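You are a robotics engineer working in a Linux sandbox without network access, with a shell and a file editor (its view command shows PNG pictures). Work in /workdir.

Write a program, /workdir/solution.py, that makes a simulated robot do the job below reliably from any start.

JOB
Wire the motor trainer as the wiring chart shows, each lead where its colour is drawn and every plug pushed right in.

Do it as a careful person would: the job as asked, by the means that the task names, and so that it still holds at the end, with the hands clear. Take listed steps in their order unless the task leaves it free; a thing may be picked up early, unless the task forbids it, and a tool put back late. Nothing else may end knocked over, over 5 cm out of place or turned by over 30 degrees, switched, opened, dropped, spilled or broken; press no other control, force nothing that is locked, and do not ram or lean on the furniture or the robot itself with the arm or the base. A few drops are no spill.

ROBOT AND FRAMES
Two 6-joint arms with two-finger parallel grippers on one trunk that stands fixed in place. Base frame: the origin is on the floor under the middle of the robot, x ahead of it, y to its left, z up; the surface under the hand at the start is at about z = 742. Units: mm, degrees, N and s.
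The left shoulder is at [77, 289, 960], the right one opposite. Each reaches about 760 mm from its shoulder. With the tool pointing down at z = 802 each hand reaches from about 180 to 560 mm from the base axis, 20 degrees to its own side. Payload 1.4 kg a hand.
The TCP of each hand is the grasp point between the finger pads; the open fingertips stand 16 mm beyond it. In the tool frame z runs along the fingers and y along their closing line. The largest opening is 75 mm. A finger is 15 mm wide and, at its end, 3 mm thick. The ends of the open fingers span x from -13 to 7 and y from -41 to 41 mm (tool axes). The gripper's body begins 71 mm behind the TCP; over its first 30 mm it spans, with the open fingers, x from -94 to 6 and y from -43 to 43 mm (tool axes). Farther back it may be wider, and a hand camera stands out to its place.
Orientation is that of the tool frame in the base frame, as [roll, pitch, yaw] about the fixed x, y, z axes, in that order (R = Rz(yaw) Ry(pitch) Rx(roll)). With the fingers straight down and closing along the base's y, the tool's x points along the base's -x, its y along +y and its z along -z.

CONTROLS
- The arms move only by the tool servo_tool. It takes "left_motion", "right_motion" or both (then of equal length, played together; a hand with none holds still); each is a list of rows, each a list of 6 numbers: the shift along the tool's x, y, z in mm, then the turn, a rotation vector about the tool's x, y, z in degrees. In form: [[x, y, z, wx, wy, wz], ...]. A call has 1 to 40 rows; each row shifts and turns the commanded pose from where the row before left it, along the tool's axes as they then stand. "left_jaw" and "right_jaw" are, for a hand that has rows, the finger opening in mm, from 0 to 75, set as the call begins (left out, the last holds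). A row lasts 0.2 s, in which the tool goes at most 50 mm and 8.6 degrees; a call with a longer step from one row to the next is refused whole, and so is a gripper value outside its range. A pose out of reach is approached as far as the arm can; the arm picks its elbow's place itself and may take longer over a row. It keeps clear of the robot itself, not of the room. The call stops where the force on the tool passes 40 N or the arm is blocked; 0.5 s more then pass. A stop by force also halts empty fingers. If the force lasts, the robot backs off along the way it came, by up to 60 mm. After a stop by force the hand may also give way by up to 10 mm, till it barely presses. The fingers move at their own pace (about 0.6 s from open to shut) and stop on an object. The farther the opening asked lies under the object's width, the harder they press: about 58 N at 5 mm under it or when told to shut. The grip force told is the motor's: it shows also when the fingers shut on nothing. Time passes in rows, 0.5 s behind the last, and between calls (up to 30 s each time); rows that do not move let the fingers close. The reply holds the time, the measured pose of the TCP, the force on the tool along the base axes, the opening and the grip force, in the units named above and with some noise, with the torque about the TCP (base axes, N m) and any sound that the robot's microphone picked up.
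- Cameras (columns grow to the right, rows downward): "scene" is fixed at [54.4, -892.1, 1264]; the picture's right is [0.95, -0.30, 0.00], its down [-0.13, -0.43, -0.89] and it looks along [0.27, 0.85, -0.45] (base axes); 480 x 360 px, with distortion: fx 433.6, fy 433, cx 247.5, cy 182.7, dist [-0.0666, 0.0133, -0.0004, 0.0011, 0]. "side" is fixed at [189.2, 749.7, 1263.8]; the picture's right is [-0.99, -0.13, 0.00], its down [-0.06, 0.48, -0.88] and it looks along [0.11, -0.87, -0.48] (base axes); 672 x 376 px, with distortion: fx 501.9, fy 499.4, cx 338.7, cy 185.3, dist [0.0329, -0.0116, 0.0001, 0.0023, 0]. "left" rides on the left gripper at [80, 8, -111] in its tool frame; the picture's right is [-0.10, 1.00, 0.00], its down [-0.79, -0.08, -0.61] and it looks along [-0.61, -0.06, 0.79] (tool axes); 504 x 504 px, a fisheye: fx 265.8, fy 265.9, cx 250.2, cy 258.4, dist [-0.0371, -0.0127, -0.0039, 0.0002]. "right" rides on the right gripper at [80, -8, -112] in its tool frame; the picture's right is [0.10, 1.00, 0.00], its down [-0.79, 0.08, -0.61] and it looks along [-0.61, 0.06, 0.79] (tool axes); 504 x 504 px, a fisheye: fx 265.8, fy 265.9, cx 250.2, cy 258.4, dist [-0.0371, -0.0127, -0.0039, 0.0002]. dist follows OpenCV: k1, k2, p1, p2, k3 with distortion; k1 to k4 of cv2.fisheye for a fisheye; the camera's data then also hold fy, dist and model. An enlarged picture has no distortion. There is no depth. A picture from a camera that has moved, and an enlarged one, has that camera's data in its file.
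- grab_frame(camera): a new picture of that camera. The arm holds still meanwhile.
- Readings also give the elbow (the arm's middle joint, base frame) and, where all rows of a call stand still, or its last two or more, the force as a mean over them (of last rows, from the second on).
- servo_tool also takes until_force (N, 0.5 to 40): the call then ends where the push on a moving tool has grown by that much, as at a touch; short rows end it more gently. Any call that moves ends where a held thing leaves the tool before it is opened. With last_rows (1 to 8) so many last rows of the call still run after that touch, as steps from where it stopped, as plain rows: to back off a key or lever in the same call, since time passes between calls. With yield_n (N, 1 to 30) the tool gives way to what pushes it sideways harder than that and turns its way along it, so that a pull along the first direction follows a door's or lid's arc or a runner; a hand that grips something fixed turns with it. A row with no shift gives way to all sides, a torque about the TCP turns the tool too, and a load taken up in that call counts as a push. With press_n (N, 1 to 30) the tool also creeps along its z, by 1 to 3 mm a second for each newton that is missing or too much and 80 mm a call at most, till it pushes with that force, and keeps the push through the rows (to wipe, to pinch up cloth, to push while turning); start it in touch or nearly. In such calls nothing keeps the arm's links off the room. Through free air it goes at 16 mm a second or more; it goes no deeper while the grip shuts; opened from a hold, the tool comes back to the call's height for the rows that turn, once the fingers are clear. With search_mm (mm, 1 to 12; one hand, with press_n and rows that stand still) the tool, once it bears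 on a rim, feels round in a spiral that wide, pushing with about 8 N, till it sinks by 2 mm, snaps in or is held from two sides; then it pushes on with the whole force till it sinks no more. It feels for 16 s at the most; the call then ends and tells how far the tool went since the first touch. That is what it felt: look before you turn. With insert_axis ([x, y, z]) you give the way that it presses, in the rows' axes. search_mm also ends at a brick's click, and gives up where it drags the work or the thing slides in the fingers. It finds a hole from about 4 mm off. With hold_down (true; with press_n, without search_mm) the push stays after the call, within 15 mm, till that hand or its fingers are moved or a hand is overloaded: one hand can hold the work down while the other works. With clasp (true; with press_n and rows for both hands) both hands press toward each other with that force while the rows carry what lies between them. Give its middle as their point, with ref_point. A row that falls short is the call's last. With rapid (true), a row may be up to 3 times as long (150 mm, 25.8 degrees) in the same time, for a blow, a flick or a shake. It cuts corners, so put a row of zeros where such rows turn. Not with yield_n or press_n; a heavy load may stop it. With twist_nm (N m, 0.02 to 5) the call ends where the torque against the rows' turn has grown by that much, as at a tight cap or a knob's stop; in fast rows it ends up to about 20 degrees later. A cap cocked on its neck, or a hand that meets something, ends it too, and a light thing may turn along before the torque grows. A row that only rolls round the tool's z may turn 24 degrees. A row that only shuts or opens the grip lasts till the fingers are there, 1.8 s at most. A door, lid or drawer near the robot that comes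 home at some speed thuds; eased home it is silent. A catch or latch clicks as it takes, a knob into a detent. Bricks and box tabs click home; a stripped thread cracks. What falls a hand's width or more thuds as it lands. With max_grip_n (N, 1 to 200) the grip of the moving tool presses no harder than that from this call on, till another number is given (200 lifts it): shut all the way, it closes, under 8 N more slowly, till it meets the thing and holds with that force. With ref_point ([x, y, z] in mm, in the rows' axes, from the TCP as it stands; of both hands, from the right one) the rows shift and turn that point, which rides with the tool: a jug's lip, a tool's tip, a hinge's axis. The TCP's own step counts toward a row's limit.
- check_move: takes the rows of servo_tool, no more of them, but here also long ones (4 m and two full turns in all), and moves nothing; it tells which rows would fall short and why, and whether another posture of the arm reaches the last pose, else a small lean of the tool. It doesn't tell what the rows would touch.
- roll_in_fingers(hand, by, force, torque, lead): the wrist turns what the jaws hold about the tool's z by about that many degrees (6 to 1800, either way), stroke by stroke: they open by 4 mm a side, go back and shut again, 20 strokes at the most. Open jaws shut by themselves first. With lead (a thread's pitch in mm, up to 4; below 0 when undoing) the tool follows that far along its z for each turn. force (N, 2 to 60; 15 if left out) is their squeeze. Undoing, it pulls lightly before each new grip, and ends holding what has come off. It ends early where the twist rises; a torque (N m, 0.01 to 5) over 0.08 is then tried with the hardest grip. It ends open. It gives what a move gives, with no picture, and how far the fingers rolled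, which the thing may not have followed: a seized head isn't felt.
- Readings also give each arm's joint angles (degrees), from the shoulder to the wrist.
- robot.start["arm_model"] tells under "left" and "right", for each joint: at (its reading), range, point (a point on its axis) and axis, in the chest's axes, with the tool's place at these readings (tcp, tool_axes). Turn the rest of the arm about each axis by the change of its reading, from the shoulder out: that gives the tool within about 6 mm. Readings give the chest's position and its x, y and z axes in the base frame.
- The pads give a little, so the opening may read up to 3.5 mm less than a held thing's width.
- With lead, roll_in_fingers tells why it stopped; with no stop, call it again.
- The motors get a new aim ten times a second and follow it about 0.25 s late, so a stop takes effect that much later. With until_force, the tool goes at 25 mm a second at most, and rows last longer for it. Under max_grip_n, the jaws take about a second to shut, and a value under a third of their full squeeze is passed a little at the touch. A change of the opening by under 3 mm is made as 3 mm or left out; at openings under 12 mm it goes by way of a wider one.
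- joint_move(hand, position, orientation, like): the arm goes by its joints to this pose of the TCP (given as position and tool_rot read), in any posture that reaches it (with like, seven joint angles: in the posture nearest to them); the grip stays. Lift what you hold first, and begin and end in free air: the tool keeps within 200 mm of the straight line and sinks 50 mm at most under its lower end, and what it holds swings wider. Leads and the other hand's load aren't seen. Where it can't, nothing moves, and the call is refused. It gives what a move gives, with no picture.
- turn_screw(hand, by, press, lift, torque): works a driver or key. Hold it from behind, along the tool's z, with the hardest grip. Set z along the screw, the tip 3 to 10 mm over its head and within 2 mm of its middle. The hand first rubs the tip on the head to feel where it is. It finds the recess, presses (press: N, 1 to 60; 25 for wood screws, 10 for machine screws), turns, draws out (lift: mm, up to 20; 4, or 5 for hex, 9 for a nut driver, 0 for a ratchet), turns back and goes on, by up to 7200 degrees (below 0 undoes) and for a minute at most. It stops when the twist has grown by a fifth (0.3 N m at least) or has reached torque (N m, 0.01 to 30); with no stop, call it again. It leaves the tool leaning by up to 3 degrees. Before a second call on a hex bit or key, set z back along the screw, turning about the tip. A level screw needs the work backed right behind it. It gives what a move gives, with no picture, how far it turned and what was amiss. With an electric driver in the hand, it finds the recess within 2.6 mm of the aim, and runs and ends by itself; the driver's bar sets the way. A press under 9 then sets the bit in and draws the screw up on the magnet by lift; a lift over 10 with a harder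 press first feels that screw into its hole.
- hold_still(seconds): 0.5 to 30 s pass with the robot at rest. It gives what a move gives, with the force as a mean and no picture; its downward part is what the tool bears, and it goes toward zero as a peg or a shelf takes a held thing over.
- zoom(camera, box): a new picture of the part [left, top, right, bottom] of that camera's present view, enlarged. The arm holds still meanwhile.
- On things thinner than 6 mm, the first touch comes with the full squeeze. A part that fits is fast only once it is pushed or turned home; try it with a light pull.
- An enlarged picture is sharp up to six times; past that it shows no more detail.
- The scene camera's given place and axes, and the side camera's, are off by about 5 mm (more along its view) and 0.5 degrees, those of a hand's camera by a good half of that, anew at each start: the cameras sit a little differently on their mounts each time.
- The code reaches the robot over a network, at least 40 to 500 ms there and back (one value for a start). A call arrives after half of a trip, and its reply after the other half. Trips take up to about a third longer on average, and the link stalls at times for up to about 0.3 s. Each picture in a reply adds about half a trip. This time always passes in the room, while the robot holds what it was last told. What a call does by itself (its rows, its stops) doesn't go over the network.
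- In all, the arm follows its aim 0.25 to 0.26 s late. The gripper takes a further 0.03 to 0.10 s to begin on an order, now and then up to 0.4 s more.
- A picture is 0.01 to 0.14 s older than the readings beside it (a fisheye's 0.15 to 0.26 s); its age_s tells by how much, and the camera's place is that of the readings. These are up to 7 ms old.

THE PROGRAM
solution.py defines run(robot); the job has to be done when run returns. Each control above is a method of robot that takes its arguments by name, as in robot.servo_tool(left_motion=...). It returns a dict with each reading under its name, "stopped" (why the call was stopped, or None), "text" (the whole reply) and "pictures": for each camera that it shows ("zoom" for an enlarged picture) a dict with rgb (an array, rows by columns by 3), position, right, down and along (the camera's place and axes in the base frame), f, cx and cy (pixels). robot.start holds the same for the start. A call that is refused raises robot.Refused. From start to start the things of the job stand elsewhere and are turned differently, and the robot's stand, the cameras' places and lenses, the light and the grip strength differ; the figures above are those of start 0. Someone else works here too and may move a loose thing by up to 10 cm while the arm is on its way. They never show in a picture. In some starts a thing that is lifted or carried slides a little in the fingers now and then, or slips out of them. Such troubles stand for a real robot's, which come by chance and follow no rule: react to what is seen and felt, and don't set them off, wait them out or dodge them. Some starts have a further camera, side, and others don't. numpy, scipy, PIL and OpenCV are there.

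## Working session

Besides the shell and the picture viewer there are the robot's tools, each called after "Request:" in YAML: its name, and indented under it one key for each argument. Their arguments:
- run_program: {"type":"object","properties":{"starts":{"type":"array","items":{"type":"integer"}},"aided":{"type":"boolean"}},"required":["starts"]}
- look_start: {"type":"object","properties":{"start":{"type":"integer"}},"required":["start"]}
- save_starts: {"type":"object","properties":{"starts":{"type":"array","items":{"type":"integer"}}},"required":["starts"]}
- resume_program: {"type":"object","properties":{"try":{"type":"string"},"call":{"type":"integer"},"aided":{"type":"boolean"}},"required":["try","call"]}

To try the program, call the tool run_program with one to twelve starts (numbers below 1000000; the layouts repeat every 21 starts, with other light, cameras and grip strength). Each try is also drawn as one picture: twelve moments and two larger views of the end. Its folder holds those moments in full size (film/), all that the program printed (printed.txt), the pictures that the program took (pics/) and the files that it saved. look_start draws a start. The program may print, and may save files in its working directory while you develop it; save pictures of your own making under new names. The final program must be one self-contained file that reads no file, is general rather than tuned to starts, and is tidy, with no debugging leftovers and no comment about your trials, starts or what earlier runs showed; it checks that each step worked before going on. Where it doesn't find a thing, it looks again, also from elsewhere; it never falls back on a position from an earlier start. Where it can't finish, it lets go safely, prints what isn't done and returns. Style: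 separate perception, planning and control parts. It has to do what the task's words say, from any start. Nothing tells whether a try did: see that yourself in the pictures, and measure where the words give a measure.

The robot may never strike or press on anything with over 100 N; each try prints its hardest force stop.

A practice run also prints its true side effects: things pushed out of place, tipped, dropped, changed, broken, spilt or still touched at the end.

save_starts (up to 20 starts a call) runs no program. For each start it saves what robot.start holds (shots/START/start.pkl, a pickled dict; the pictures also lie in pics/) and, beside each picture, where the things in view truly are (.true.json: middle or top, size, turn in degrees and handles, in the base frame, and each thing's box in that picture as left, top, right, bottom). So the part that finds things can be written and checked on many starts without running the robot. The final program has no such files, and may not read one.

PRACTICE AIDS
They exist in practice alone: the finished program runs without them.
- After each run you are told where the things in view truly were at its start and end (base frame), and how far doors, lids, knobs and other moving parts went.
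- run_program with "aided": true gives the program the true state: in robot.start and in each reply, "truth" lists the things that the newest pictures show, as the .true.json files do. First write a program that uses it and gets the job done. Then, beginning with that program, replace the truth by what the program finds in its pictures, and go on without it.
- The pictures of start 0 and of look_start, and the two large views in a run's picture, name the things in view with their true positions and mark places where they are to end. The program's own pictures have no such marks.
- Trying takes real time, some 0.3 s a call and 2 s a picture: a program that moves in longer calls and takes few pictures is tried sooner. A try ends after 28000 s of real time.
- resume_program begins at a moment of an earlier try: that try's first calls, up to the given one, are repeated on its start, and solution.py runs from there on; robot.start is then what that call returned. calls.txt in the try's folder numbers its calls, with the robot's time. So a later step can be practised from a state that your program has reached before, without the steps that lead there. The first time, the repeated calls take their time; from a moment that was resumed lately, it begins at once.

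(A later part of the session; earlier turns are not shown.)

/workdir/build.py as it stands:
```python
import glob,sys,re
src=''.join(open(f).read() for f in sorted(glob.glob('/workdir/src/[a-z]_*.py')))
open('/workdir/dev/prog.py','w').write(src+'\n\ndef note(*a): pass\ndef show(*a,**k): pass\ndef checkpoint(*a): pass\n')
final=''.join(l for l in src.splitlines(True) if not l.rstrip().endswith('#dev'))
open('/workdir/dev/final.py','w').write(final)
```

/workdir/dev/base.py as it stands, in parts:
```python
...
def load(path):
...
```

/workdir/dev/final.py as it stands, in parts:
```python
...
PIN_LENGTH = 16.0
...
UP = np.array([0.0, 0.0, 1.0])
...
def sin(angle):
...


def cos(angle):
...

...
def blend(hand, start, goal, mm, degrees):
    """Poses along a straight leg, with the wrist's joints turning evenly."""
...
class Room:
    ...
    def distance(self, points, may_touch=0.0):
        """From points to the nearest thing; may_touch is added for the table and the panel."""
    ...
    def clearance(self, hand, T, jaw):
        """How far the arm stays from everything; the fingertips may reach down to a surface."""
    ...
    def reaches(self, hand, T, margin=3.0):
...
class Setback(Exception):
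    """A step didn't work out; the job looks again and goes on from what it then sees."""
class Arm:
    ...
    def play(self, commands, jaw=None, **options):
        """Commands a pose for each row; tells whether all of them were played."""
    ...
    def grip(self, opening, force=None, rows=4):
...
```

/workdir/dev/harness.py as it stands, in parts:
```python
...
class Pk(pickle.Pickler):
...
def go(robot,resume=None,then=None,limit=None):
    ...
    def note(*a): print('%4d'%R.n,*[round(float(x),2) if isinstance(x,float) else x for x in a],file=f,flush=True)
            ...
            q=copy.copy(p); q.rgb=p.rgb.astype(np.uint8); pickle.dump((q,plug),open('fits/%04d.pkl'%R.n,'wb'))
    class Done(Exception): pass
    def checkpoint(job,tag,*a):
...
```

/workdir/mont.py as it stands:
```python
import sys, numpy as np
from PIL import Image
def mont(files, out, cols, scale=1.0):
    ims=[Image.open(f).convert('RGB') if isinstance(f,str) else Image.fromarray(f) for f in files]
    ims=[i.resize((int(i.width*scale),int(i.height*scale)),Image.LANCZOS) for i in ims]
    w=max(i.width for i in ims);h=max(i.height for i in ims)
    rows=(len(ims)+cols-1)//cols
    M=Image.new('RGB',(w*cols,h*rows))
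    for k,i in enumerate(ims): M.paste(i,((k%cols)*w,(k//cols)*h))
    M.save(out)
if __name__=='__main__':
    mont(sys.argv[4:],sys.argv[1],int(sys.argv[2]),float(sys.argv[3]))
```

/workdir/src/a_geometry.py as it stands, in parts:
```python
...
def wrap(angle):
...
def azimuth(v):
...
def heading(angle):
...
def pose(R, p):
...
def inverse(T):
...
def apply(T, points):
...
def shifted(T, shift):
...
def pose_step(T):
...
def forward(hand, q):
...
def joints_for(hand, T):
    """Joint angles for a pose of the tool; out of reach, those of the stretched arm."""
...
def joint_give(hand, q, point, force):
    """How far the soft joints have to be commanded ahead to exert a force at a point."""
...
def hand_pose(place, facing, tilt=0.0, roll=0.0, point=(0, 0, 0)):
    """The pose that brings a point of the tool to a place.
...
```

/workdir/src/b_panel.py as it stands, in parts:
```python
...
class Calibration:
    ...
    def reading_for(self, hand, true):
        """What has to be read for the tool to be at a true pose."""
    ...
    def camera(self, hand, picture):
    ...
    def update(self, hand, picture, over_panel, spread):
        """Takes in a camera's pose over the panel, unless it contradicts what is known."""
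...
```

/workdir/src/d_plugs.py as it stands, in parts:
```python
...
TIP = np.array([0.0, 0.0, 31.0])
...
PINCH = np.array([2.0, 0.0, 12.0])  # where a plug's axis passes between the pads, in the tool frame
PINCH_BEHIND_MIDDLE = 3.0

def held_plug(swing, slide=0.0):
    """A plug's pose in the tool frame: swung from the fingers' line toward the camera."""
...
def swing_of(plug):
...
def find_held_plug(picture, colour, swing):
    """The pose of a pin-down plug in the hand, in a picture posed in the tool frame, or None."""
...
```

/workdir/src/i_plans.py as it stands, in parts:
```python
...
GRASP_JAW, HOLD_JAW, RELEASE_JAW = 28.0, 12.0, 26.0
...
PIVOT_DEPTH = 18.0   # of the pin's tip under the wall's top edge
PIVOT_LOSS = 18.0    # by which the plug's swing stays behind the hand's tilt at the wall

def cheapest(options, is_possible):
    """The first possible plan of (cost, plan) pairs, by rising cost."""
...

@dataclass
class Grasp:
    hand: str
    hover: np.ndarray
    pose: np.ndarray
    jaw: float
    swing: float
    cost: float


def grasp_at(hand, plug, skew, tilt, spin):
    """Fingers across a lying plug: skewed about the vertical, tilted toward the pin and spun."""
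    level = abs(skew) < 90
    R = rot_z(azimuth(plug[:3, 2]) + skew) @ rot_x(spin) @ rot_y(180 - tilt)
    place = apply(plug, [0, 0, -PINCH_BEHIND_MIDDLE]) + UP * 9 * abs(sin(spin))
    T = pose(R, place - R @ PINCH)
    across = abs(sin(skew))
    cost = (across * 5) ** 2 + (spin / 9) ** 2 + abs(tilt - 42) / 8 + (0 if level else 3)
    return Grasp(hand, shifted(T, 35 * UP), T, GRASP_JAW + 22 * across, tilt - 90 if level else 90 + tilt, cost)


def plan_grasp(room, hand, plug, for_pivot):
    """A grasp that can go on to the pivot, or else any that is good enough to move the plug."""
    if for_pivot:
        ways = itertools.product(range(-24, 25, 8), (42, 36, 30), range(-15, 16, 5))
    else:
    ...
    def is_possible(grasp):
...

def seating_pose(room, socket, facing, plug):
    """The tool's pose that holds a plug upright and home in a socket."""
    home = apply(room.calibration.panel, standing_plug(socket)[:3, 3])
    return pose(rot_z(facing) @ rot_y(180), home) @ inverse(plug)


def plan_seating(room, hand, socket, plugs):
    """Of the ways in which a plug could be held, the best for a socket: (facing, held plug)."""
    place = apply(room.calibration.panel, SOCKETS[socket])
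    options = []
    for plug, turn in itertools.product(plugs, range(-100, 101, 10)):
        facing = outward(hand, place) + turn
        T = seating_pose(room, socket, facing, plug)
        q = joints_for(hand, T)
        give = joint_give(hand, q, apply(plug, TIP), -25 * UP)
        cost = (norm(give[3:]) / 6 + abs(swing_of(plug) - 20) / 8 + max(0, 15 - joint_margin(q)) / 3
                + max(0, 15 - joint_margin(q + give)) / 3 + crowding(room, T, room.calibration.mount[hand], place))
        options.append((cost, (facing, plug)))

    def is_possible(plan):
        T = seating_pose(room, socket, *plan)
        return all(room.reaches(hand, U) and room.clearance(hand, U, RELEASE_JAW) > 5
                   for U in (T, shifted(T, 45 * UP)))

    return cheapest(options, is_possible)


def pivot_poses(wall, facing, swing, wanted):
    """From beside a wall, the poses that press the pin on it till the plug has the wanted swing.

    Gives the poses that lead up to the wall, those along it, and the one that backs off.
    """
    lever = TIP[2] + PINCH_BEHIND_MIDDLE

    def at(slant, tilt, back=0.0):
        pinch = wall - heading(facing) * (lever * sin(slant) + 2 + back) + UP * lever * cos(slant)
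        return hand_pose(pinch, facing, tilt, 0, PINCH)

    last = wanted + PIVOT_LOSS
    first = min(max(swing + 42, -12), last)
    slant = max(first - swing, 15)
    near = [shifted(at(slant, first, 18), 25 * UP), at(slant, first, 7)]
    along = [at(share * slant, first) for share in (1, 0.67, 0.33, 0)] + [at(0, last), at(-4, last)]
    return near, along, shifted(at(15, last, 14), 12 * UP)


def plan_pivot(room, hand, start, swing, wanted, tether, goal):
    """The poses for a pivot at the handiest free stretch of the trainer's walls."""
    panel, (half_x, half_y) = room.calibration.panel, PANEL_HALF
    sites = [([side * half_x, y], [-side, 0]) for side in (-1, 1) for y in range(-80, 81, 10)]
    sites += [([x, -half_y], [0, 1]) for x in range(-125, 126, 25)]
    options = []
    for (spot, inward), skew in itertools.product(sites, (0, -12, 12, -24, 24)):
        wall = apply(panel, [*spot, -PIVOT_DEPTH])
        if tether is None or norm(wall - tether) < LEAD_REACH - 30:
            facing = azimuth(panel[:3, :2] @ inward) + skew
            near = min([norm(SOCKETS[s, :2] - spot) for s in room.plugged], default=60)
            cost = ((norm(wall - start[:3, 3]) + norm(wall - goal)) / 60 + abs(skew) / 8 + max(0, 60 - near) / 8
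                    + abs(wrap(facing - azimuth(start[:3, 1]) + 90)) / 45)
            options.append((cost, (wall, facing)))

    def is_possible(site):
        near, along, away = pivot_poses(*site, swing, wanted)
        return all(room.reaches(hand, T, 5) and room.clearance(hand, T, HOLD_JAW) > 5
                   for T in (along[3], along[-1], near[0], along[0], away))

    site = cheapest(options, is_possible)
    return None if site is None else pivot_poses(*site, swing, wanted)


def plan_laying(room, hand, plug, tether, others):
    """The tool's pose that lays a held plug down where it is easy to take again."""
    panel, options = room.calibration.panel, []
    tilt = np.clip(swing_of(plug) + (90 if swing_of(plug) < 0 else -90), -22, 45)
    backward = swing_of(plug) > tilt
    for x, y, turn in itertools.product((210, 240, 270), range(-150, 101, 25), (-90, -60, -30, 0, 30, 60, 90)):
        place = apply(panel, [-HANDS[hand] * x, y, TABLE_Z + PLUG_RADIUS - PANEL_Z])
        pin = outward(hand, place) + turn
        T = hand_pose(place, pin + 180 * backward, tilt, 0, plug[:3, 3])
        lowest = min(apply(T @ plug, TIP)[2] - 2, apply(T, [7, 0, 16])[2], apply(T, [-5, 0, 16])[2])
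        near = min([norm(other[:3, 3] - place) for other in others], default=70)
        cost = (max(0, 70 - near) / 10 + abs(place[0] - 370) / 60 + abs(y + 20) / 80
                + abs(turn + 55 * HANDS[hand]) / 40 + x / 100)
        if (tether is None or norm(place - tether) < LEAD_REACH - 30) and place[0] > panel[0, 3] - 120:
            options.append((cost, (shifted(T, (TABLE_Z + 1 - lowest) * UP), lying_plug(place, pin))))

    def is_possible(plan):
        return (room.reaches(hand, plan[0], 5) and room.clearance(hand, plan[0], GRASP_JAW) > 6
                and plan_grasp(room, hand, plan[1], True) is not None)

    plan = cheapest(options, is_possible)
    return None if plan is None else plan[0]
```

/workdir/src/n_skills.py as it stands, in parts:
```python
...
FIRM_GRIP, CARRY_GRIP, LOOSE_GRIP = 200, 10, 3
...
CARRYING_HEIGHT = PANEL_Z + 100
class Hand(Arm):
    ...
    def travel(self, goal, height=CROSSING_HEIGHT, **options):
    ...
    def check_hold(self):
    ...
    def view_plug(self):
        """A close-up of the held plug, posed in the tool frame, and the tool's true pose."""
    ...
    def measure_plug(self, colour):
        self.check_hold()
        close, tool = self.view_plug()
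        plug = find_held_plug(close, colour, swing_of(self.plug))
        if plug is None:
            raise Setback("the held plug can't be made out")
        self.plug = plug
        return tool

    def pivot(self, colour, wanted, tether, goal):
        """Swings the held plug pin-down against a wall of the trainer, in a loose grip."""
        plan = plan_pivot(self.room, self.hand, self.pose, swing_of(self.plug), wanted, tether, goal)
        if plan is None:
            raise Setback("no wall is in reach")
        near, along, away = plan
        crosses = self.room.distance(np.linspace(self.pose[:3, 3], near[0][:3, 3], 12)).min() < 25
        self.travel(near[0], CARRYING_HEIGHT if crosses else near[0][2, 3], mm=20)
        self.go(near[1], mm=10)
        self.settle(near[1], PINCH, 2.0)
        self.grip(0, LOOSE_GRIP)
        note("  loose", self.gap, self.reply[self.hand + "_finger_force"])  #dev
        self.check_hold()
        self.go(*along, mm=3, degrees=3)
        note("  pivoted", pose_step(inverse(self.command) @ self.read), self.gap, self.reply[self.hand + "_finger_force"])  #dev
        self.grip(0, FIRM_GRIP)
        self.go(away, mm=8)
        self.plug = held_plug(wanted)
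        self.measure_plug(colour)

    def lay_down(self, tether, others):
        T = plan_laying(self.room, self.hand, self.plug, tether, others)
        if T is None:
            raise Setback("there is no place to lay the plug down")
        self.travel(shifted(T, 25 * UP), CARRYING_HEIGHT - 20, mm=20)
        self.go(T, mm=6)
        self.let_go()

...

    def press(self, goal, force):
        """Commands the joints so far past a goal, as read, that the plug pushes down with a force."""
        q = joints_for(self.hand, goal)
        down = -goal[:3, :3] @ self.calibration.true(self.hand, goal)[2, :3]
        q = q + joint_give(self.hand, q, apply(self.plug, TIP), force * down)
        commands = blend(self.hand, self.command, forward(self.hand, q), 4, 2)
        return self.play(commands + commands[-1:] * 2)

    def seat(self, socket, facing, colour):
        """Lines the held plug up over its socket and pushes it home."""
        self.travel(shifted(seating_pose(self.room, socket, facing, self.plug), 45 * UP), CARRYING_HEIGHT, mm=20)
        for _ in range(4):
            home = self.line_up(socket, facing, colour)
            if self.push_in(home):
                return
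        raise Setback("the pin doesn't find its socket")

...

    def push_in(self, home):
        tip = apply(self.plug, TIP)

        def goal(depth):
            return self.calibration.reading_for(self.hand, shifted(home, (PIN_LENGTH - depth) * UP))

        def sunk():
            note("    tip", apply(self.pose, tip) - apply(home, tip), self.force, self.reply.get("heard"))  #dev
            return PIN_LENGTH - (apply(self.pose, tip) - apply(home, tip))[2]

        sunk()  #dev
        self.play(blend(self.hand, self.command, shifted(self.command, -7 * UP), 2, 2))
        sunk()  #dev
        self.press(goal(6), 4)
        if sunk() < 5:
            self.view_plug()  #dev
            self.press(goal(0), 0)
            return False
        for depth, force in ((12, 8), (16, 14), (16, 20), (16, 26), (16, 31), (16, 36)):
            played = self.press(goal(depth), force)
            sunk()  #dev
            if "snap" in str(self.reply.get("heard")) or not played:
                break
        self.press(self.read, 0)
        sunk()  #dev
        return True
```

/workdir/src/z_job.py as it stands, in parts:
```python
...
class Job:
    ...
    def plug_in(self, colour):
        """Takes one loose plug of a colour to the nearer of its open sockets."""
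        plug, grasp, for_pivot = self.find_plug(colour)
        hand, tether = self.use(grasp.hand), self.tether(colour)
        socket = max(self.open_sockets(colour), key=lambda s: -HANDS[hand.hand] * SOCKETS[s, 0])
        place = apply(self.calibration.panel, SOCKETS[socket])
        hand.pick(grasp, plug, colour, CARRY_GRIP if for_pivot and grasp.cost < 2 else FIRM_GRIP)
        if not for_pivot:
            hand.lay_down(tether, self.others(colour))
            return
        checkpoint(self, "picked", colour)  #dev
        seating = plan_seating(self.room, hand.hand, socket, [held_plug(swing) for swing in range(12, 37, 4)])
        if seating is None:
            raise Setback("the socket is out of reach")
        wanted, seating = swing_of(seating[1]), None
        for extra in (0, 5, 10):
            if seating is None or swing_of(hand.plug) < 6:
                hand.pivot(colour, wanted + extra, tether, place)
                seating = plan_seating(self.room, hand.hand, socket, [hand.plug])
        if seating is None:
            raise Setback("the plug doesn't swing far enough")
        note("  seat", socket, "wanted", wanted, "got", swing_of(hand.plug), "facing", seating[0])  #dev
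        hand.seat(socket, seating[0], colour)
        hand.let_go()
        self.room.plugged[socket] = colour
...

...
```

View /workdir/runs/008_start0/b.png

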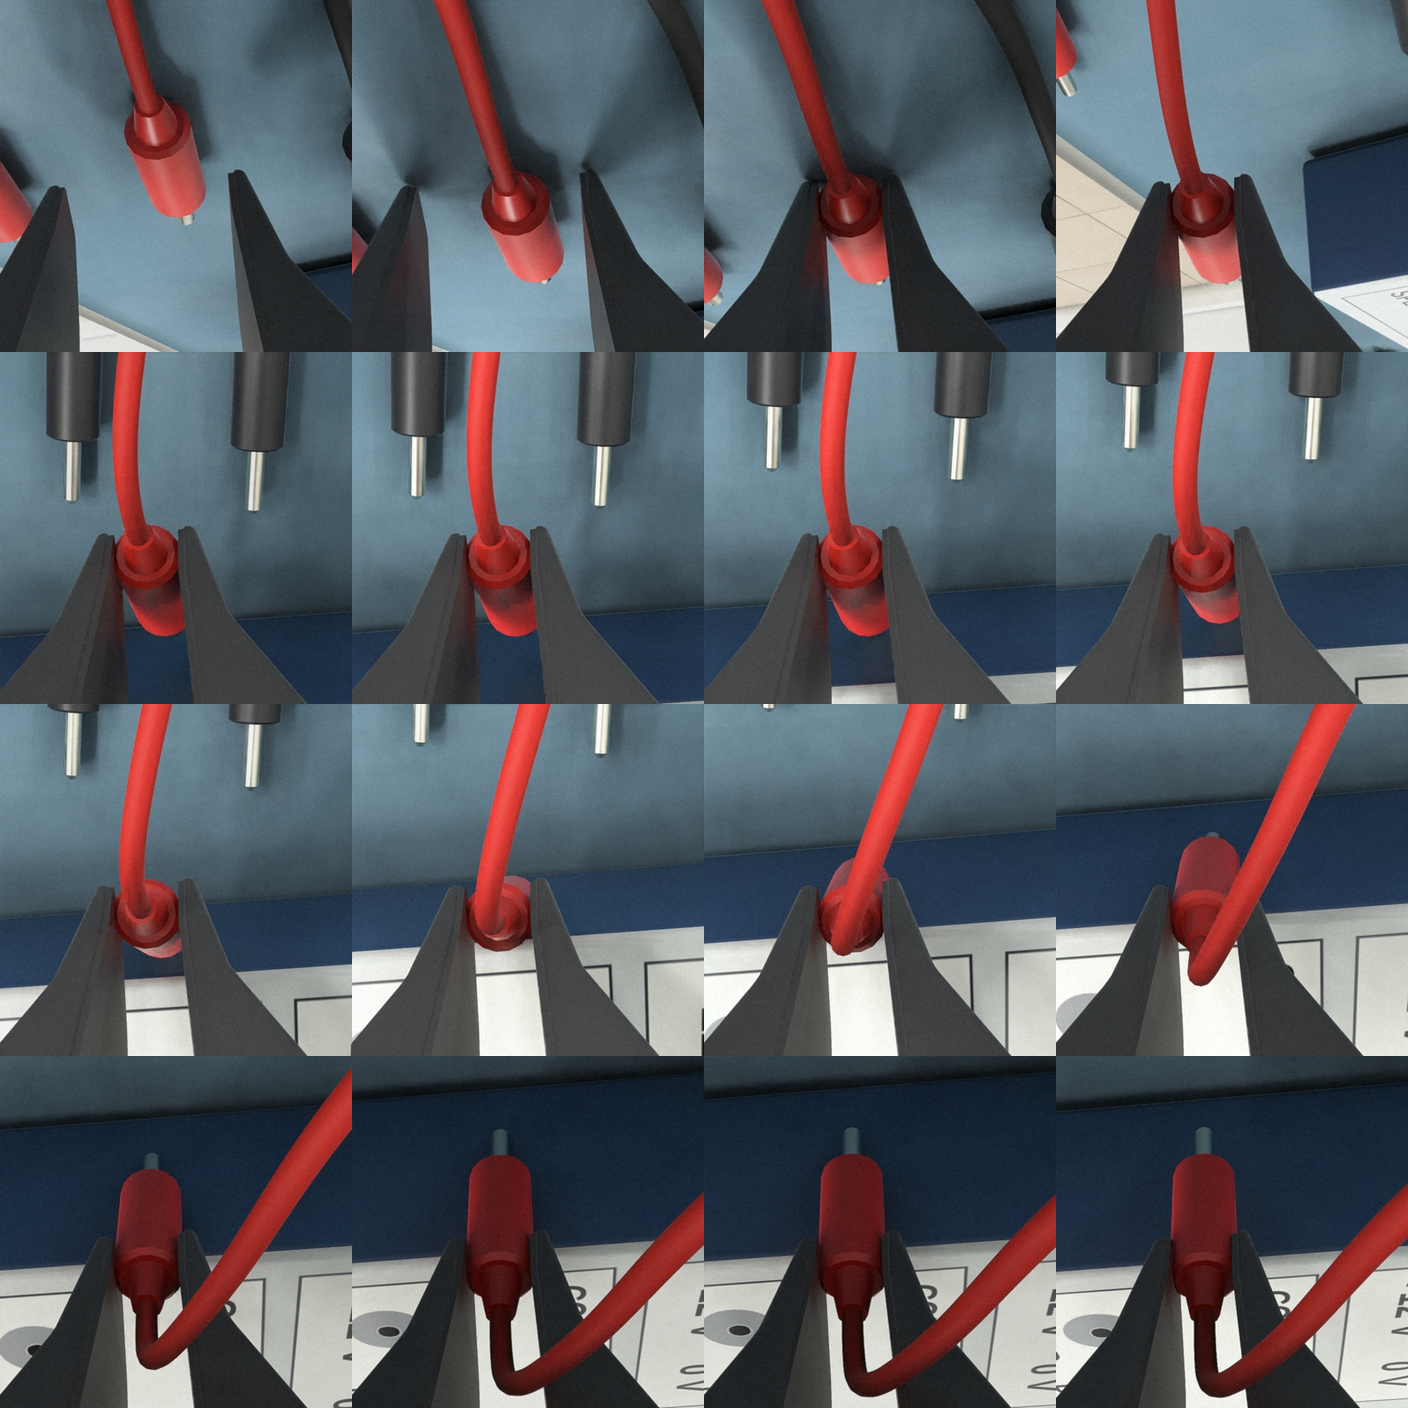

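View /workdir/runs/008_start0/a.png

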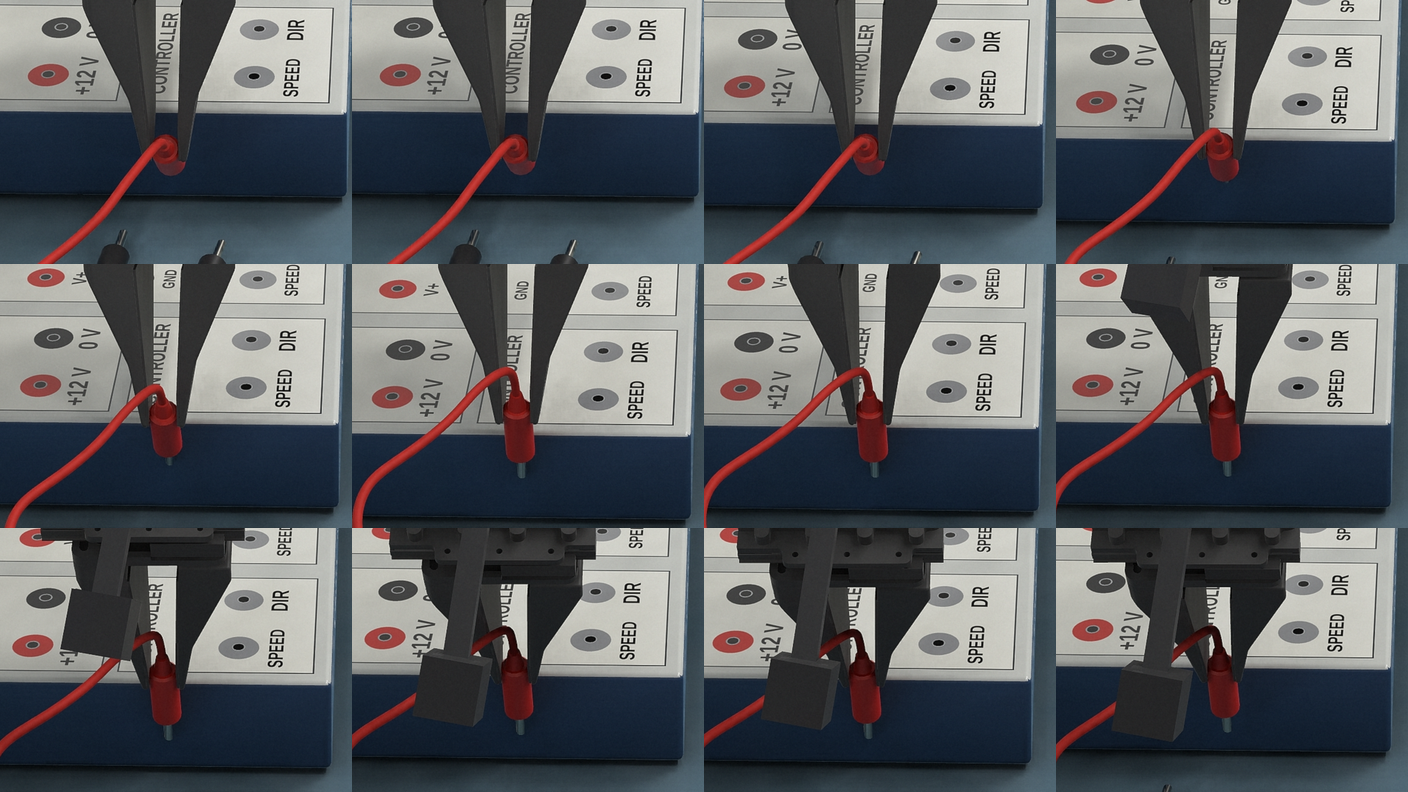

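```bash
cd /workdir; python3 - <<'E'
import re
def sub(f,a,b):
    s=open(f).read(); assert a in s,(f,a); open(f,'w').write(s.replace(a,b,1))
def cut(f,start,end,new):
    s=open(f).read(); i=s.index(start); j=s.index(end,i) if end else len(s); open(f,'w').write(s[:i]+new+s[j:])
sub('src/d_plugs.py','PINCH_BEHIND_MIDDLE = 3.0','PINCH_BEHIND_MIDDLE = 8.0')
sub('src/i_plans.py','PIVOT_LOSS = 18.0    # by which the plug\'s swing stays behind the hand\'s tilt at the wall','PIVOT_SLANT = 18.0   # of the plug at the wall, with only its pin touching')
cut('src/i_plans.py','def pivot_poses','def plan_pivot','''@dataclass
class Pivot:
    """Poses that lead up to a wall, press the pin on it while the hand tilts, and back off."""
    inward: np.ndarray
    near: list
    along: list
    away: np.ndarray


def pivot_at(wall, facing, swing, wanted):
    lever = TIP[2] + PINCH_BEHIND_MIDDLE

    def at(slant, tilt, back=0.0):
        pinch = wall - heading(facing) * (lever * sin(slant) + 2 + back) + UP * lever * cos(slant)
        return hand_pose(pinch, facing, tilt, 0, PINCH)

    last = wanted + PIVOT_SLANT
    first = min(max(swing + 42, -12), last)
    slant = max(first - swing, PIVOT_SLANT)
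    return Pivot(heading(facing), [shifted(at(slant, first, 18), 25 * UP), at(slant, first, 7)],
                 [at(PIVOT_SLANT, tilt) for tilt in np.linspace(first, last, 4)],
                 shifted(at(PIVOT_SLANT, last, 14), 12 * UP))


''')
cut('src/i_plans.py','''    def is_possible(site):''','def plan_laying','''    def is_possible(site):
        pivot = pivot_at(*site, swing, wanted)
        return all(room.reaches(hand, T, 6) and room.clearance(hand, T, HOLD_JAW) > 5
                   for T in (pivot.along[0], pivot.along[-1], *pivot.near, pivot.away))

    site = cheapest(options, is_possible)
    return None if site is None else pivot_at(*site, swing, wanted)


''')
cut('src/n_skills.py','    def pivot(self','    def lay_down','''    def pivot(self, wanted, tether, goal):
        """Swings the held plug pin-down against a wall of the trainer, in a loose grip."""
        plan = plan_pivot(self.room, self.hand, self.pose, swing_of(self.plug), wanted, tether, goal)
        if plan is None:
            raise Setback("no wall is in reach")
        crosses = self.room.distance(np.linspace(self.pose[:3, 3], plan.near[0][:3, 3], 12)).min() < 25
        self.travel(plan.near[0], CARRYING_HEIGHT if crosses else plan.near[0][2, 3], mm=20)
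        self.go(plan.near[1], mm=10)
        self.grip(0, LOOSE_GRIP)
        note("  loose", self.gap, self.reply[self.hand + "_finger_force"])  #dev
        self.check_hold()
        push = 1.5
        for stage in plan.along:
            for _ in range(3):
                self.press(stage, push * plan.inward)
                lag = (apply(stage, PINCH) - apply(self.pose, PINCH)) @ plan.inward
                note("    push", push, "lag", lag, pose_step(inverse(stage) @ self.pose), self.force)  #dev
                push = np.clip(push + 0.2 * lag, 0, 9)
                if lag < 3:
                    break
        self.grip(0, FIRM_GRIP)
        self.go(plan.away, mm=8)
        self.plug = held_plug(wanted - np.clip(1.6 * lag, -15, 60))
        self.check_hold()

''')
cut('src/n_skills.py','    def press(self','    def seat','''    def press(self, goal, force):
        """Commands the joints so far past a goal that the plug's tip pushes with a force."""
        read = self.calibration.reading_for(self.hand, goal)
        q = joints_for(self.hand, read)
        q = q + joint_give(self.hand, q, apply(self.plug, TIP), read[:3, :3] @ goal[:3, :3].T @ force)
        commands = blend(self.hand, self.command, forward(self.hand, q), 4, 3)
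        return self.play(commands + commands[-1:])

''')
cut('src/n_skills.py','    def push_in(self',None,'''    def push_in(self, home):
        tip = apply(self.plug, TIP)

        def goal(depth):
            return shifted(home, (PIN_LENGTH - depth) * UP)

        def sunk():
            note("    tip", apply(self.pose, tip) - apply(home, tip), self.force, self.reply.get("heard"))  #dev
            return PIN_LENGTH - (apply(self.pose, tip) - apply(home, tip))[2]

        sunk()  #dev
        self.play(blend(self.hand, self.command, shifted(self.command, -7 * UP), 2, 2))
        sunk()  #dev
        self.press(goal(6), -4 * UP)
        if sunk() < 5:
            dump("miss", *self.view_plug(), self.plug)  #dev
            self.press(goal(0), 0 * UP)
            return False
        for depth, force in ((12, 8), (16, 14), (16, 20), (16, 26), (16, 31), (16, 36)):
            played = self.press(goal(depth), -force * UP)
            sunk()  #dev
            if "snap" in str(self.reply.get("heard")) or not played:
                break
        self.press(self.pose, 0 * UP)
        sunk()  #dev
        dump("home", *self.view_plug(), self.plug)  #dev
        return True
''')
sub('src/n_skills.py','''        plug = find_held_plug(close''','''        dump("held", close, tool, self.plug)  #dev
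        plug = find_held_plug(close''')
sub('src/n_skills.py','''        self.travel(shifted(seating_pose(self.room, socket, facing''','''        context(socket=socket, colour=colour, hand=self.hand, calibration=self.calibration)  #dev
        self.travel(shifted(seating_pose(self.room, socket, facing''')
sub('src/z_job.py','hand.pivot(colour, wanted + extra, tether, place)','hand.pivot(wanted + extra, tether, place)')
sub('src/z_job.py','''seating = plan_seating(self.room, hand.hand, socket, [hand.plug])''','''seating = plan_seating(self.room, hand.hand, socket, [hand.plug], trail)''')
sub('src/z_job.py','''range(12, 37, 4)])''','''range(12, 37, 4)], trail)''')
sub('src/z_job.py','''        checkpoint(self, "picked", colour)  #dev
''','''        checkpoint(self, "picked", colour)  #dev
        trail = plug[:3, 3] - 60 * plug[:3, 2]
''')
sub('src/i_plans.py','def plan_seating(room, hand, socket, plugs):\n    """Of the ways in which a plug could be held, the best for a socket: (facing, held plug)."""','def plan_seating(room, hand, socket, plugs, trail):\n    """Of the ways in which a plug could be held, the best for a socket: (facing, held plug).\n\n    The plug\'s cable trails toward a place, and should not hang between the plug and the camera.\n    """')
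sub('src/i_plans.py','''        options.append((cost, (facing, plug)))''','''        aside = abs(wrap(facing - azimuth(place - trail)))
        options.append((cost + max(0, 45 - aside) / 12 + max(0, aside - 80) / 40, (facing, plug)))''')
sub('build.py',"def checkpoint(*a): pass\\n","def checkpoint(*a): pass\\ndef dump(*a): pass\\ndef context(**k): pass\\n")
sub('dev/harness.py',"    class Done(Exception): pass","""    ctx={}
    def dump(tag,p,*a):
        q=copy.copy(p); q.rgb=p.rgb.astype(np.uint8); c=dict(ctx); cal=c.pop('calibration',None)
        pickle.dump(dict(c,tag=tag,pic=q,a=a,panel=cal and cal.panel,truth=R.truth),open('fits/d%04d_%s.pkl'%(R.n,tag),'wb'))
    prog.dump=dump; prog.context=lambda **k:ctx.update(k)
    class Done(Exception): pass""")
E
python3 build.py; cat > ed.py <<'E'
def sub(f,a,b,n=1):
    f='/workdir/src/'+f if '/' not in f else f
    s=open(f).read(); assert a in s,(f,a); open(f,'w').write(s.replace(a,b,n))
def cut(f,start,end,new):
    f='/workdir/src/'+f if '/' not in f else f
    s=open(f).read(); i=s.index(start); j=s.index(end,i) if end else len(s); open(f,'w').write(s[:i]+new+s[j:])
E
cat > solution.py <<'E'
import sys; sys.path.insert(0,'/workdir/dev')
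import harness
def run(robot): harness.go(robot,resume='/workdir/runs/018_start0/ck/0025.pkl',limit=4)
E
ls runs/018_start0/ck
```

```text
0025.pkl
0037.pkl
0056.pkl
0067.pkl
0081.pkl
```

Request:
resume_program:
  try: "018_start0"
  call: 25

```text
start 0: the program ran to its end; ended at 268 s after 122 calls; force stops 0; side effects: none; picture: runs/019_start0/film.png
truly, at the start (base frame, mm): red patch lead middle [292.0, 246.0, 745.0]; red plug middle [250.0, 156.0, 748.0], turned 162.0 degrees; red plug middle [290.0, 151.0, 748.0], turned 164.0 degrees; black patch lead middle [350.0, 220.0, 745.0]; black plug middle [329.0, 126.0, 748.0], turned -4.0 degrees; black plug middle [371.0, 125.0, 748.0], turned 2.0 degrees; yellow patch lead middle [534.0, 247.0, 745.0]; yellow plug middle [467.0, 177.0, 748.0], turned -29.0 degrees; yellow plug middle [503.0, 155.0, 748.0], turned -29.0 degrees; green patch lead middle [274.0, -375.0, 745.0]; green plug middle [234.0, -287.0, 748.0], turned -169.0 degrees; green plug middle [275.0, -278.0, 748.0], turned 13.0 degrees; blue patch lead middle [358.0, -416.0, 745.0]; blue plug middle [352.0, -319.0, 748.0], turned -9.0 degrees; blue plug middle [393.0, -326.0, 748.0], turned 170.0 degrees; orange patch lead middle [425.0, -369.0, 745.0]
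truly, at the end (base frame, mm): red patch lead middle [360.0, 90.0, 782.0]; red plug middle [372.0, 194.0, 754.0], turned 114.0 degrees; red plug middle [357.0, 87.0, 748.0], turned 56.0 degrees; black patch lead middle [350.0, 219.0, 745.0]; black plug middle [330.0, 127.0, 751.0], turned 130.0 degrees; black plug middle [373.0, 122.0, 748.0], turned 179.0 degrees; yellow patch lead middle [534.0, 247.0, 745.0]; yellow plug middle [467.0, 177.0, 748.0], turned -29.0 degrees; yellow plug middle [503.0, 155.0, 748.0], turned -29.0 degrees; green patch lead middle [274.0, -375.0, 745.0]; green plug middle [234.0, -287.0, 748.0], turned -169.0 degrees; green plug middle [275.0, -278.0, 748.0], turned 13.0 degrees; blue patch lead middle [358.0, -416.0, 745.0]; blue plug middle [352.0, -319.0, 748.0], turned -9.0 degrees; blue plug middle [393.0, -326.0, 748.0], turned 170.0 degrees; orange patch lead middle [425.0, -369.0, 745.0]
```

```bash
cd /workdir; ./lg 019 | grep -v scan; ls runs/019_start0/fits
```

```text
 25 == plug red t=50 {}
 29 plug red [284.4 161.6 748. ] -103.45 0.89 True 0.0
 32 hover [-1.4 -1.9 -0.8 -0.1 -0.8 0. ] 0.69
 35 down [0.7 -1.6 2.6] [-2.6 2. 7.6]
 36 shut [2.2 -2.9 2.5] 11.2 18.6
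 37 == picked red t=75 {}
 40 loose 11.2 18.7
 41 push 1.5 lag 8.42 [8. -0.4 1.5 0.5 1.4 -0.4] [-1.4 4.6 -0.1]
 42 push 3.18 lag 7.71 [7.3 -0.2 1.1 0.5 1.5 -0.4] [0.3 3.4 -0.5]
 43 push 4.73 lag 6.94 [6.6 -0.4 0.8 0.4 1.4 -0.4] [-0.4 4.7 -0.3]
 44 push 6.11 lag -36.41 [-35.5 6.5 -0.8 -1.6 -6.7 1.8] [0.4 -0.7 0.2]
 45 push 0.0 lag -1.1 [-0.2 -1.4 2.5 0.2 0.6 -0.1] [1.1 -1. -0.3]
 46 push 0.0 lag -0.99 [0.1 -1.3 1.9 0.1 0.7 -0.3] [1.4 -0.4 -0.4]
 48 seat 0 wanted 20.0 got 21.59 facing -124.66
 53 held 7.59 26.18 [19.1 -0.5 35.8] [-4.9 0.4 2.1] 0.6
 53 held 21.59 35.09 [24.3 -1. 33.8] [-5.7 0.1 0.3] 0.67
 53 held 35.59 47.25 [36.4 -0.8 37.9] [-4.4 0.4 -11.8] 0.8
 53 line [-19.7 15.4 10.9] [13.8 20.4] [2.1 -0.8 -0.2 -0.1 -0.1 -0. ]
 57 held 33.25 42.72 [34.1 -1. 41.5] [-3.6 0.7 -12.4] 0.66
 57 held 47.25 57.03 [40. -0.2 32.8] [-3.3 0.1 -12.2] 1.0
 57 held 61.25 58.59 [40.8 -0. 31.3] [-3.7 0.1 -12.2] 1.0
 57 line [-4. 5. 2.9] [6.4 7.7] [1.3 -0.5 -0.4 -0.2 -0.1 0.2]
 61 tip [0.1 1.7 18.4] [3.7 -0.9 -0.4] None
 62 tip [1.6 -0.4 15.6] [0.6 0.6 0.3] None
 63 tip [-15.9 -8.5 33.8] [-9.4 -1.9 5.5] None
 67 SETBACK the arm is held back
 73 == plug red t=137 {}
 76 plug red [346.8 168.7 748.2] -70.0 0.85 True 0.0
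 79 hover [0.2 -1.5 -2.3 -2.6 -0.1 0. ] 0.23
 79 SETBACK the plug isn't where it was seen
 79 == plug red t=151 {}
 82 plug red [346.7 168.5 748.2] -69.11 0.82 True 0.0
 85 hover [0.3 -2.4 -2.6 -3.8 0.4 -0. ] 0.32
 88 down [0.8 -1.4 2.8] [-2.1 4.1 12.2]
 89 shut [-6.5 -4. 2.3] 11.8 7.1
 90 == picked red t=172 {}
 93 loose 11.5 6.7
 94 push 1.5 lag -0.5 [-0.2 1.7 -2.2 -0.2 -0.1 -0.1] [-1.4 3. -0.4]
 95 push 1.4 lag -1.96 [-2.1 1.1 -0.6 -0.4 0.4 0. ] [1.6 0. 0.3]
 96 push 1.01 lag 2.2 [2.1 0.3 0.1 -0.1 1.3 -0.3] [1.1 0.5 0. ]
 97 push 1.45 lag 3.76 [3.7 0.3 -0.9 -0.1 1.5 -0.7] [1.5 1.3 0. ]
 98 push 2.2 lag 1.57 [1.7 0. -0.1 -0.1 0.9 -0.5] [-1.9 2.7 -0.2]
 100 seat 0 wanted 20.0 got 17.49 facing -124.72
 105 held 3.49 9.29 [7.6 -0.7 54.3] [1.3 0.6 -11.6] 0.49
 105 held 17.49 8.61 [10. -0.3 48.6] [-2.4 -0.2 -6.4] 0.39
 105 held 31.49 27.66 [18. -0.3 43.9] [0.7 -0.1 -4.7] 0.32
 105 line [3.7 -4.3 7.2] [-4.7 -7.1] [2. -1.2 -0.9 -0.1 0. -0.1]
 110 held -4.71 2.82 [0.8 -1.4 64.3] [3.7 1.3 -21.2] 0.78
 110 held 9.29 10.62 [10.2 -0.1 49.6] [-1.1 -0.1 -7.4] 0.41
 110 held 23.29 12.52 [11.8 0.1 47.4] [-1.9 -0.1 -5.6] 0.39
 110 line [3.6 -5.4 -5. ] [-3.8 -5.5] [1.8 -1.1 -0.2 0. -0.1 0. ]
 116 tip [-1.6 0.1 17.3] [0.2 -0.6 -1.2] None
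 117 tip [-0.5 -0.6 14.5] [0.3 0.2 0.5] None
 118 tip [-5.6 -0.6 3.4] [0.6 0.8 0. ] None
 119 tip [-6. -0.5 1.2] [0.8 -0.9 6.6] None
 120 tip [-6.2 -0.5 -0.5] [0.4 -0.8 14.3] None
 121 tip [-6.9 -0.8 -1.4] [-0.7 -0.8 19.3] None
 122 tip [-8.2 -0.7 -3.4] [-0.8 1. 23.5] None
 123 tip [-10.5 -0. -6.3] [1.6 -0.5 27.5] None
 124 tip [-12.1 0.5 -9.9] [-1.3 1.4 31.6] None
 125 tip [-6. -0.2 1.1] [-2. 2.1 2.8] None
 131 rise 0 red 4.33 0.01
 131 == plug red t=234 {0: 'red'}
 134 plug red [297.6 132.3 748.5] 143.23 0.6 False 5.05
 137 hover [-1.3 2.4 3.4 4.6 0.8 -0. ] 0.69
 141 down [0.2 -1. 0.3] [-4.1 4.5 13.2]
 142 shut [2.5 -2.9 0.5] 11.2 57.5
 147 == plug red t=268 {0: 'red'}
 147 END real 335 cpu 10
0029.pkl
0029_0.jpg
0032.pkl
0032_0.jpg
0053.pkl
0053_0.jpg
0053_1.jpg
0053_2.jpg
0057.pkl
0057_0.jpg
0057_1.jpg
0057_2.jpg
0076.pkl
0076_0.jpg
0079.pkl
0079_0.jpg
0082.pkl
0082_0.jpg
0085.pkl
0085_0.jpg
0105.pkl
0105_0.jpg
0105_1.jpg
0105_2.jpg
0110.pkl
0110_0.jpg
0110_1.jpg
0110_2.jpg
0131.pkl
0131_0.jpg
0134.pkl
0134_0.jpg
0137.pkl
0137_0.jpg
d0053_held.pkl
d0057_held.pkl
d0065_miss.pkl
d0105_held.pkl
d0110_held.pkl
d0127_home.pkl
```

```bash
cd /workdir; F=runs/019_start0/fits; python3 mont.py v/a.png 4 0.75 $F/0032_0.jpg $F/0053_2.jpg $F/0057_1.jpg $F/0079_0.jpg $F/0085_0.jpg $F/0105_0.jpg $F/0110_0.jpg $F/0131_0.jpg; ls runs/019_start0/pics | grep left.png | tr '\n' ' '
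```

```text
038_left.png 042_left.png 068_left.png 073_left.png 082_left.png 096_left.png 099_left.png 103_left.png 106_left.png 130_left.png 135_left.png 154_left.png 159_left.png 162_left.png 166_left.png 
```

View /workdir/v/a.png

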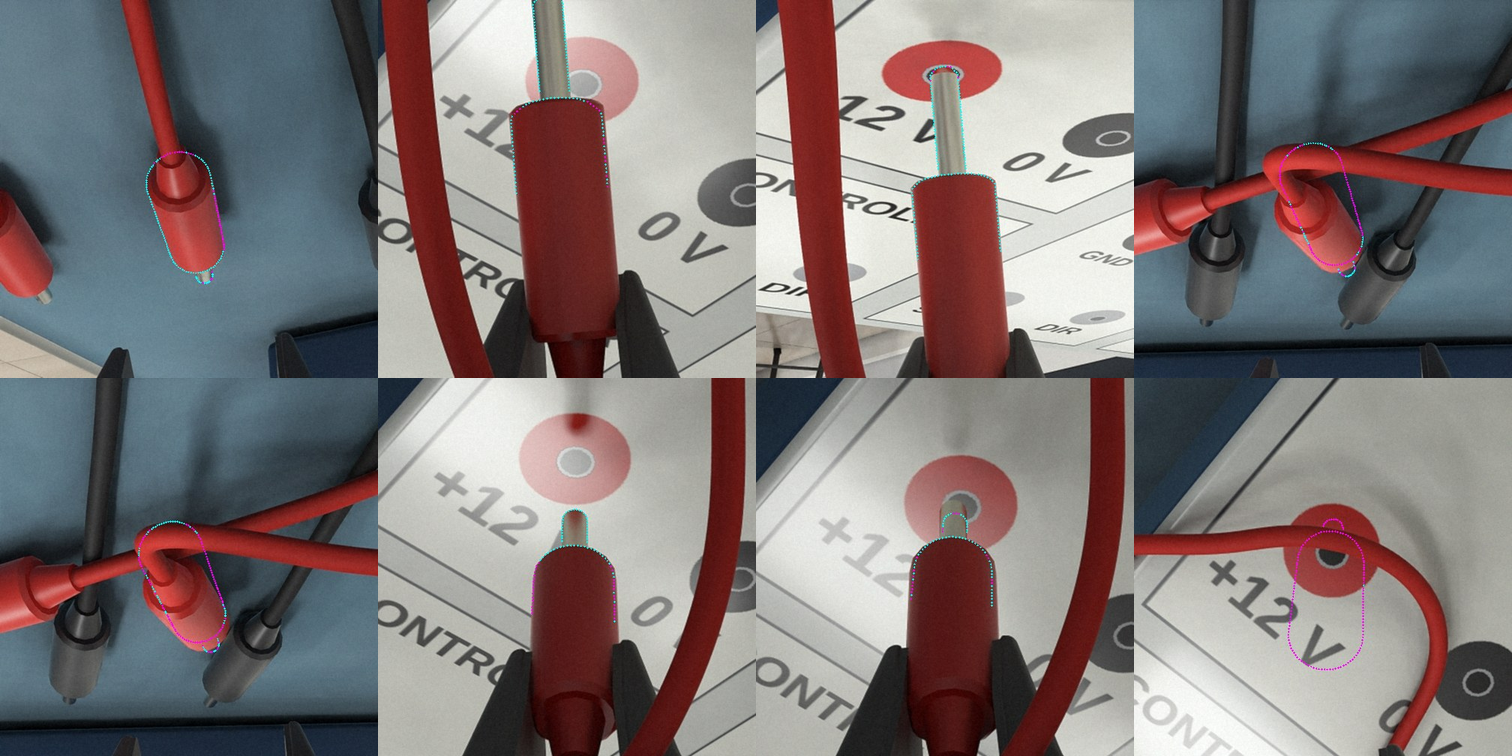

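```bash
cd /workdir; cat dev/u.py; cat > dev/t10.py <<'E'
from u import *
import prog
ims=[]
for n in ('d0057_held','d0105_held','d0110_held'):
    d=pickle.load(open('/workdir/runs/019_start0/fits/%s.pkl'%n,'rb')); p=d['pic']; p.rgb=p.rgb.astype(np.float32)
    print(n,p.focal,p.centre,p.pose[:3,3],p.pose[:3,2], 'tool',pose_step(inverse(d['panel'])@d['a'][0]))
    ims.append(cv2.resize(np.clip(p.rgb,0,255).astype(np.uint8)[:,100:400],None,fx=2,fy=2,interpolation=cv2.INTER_CUBIC))
Image.fromarray(np.hstack(ims)).save('/workdir/v/a.png')
E
cd dev; python3 t10.py
```

```text
import sys,pickle,glob,json,os
sys.path.insert(0,'/workdir/dev'); sys.path.insert(0,'/workdir')
from prog import *
import prog
from mont import mont
from PIL import Image
np.set_printoptions(precision=2,suppress=True,linewidth=170)
def loadD(f):
    c,D=pickle.load(open(f,'rb'))
    for p in D.values(): p.rgb=p.rgb.astype(np.float32)
    return c,D
def u8(a): return np.clip(np.nan_to_num(a),0,255).astype(np.uint8)
d0057_held [1263.1 1263.1] [332.4 610.1] [  78.37   12.78 -109.73] [-0.61 -0.06  0.79] tool [-120.98   36.21   54.48   49.26  125.23  -20.22]
d0105_held [1417. 1417.] [313.4 542.7] [  78.37   12.78 -109.73] [-0.61 -0.06  0.79] tool [-121.95   36.33   61.23   58.35  152.22   -8.82]
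d0110_held [1472.4 1472.4] [315.1 544.3] [  78.37   12.78 -109.73] [-0.61 -0.06  0.79] tool [-121.75   36.18   58.52   61.93  159.41   -5.03]
```

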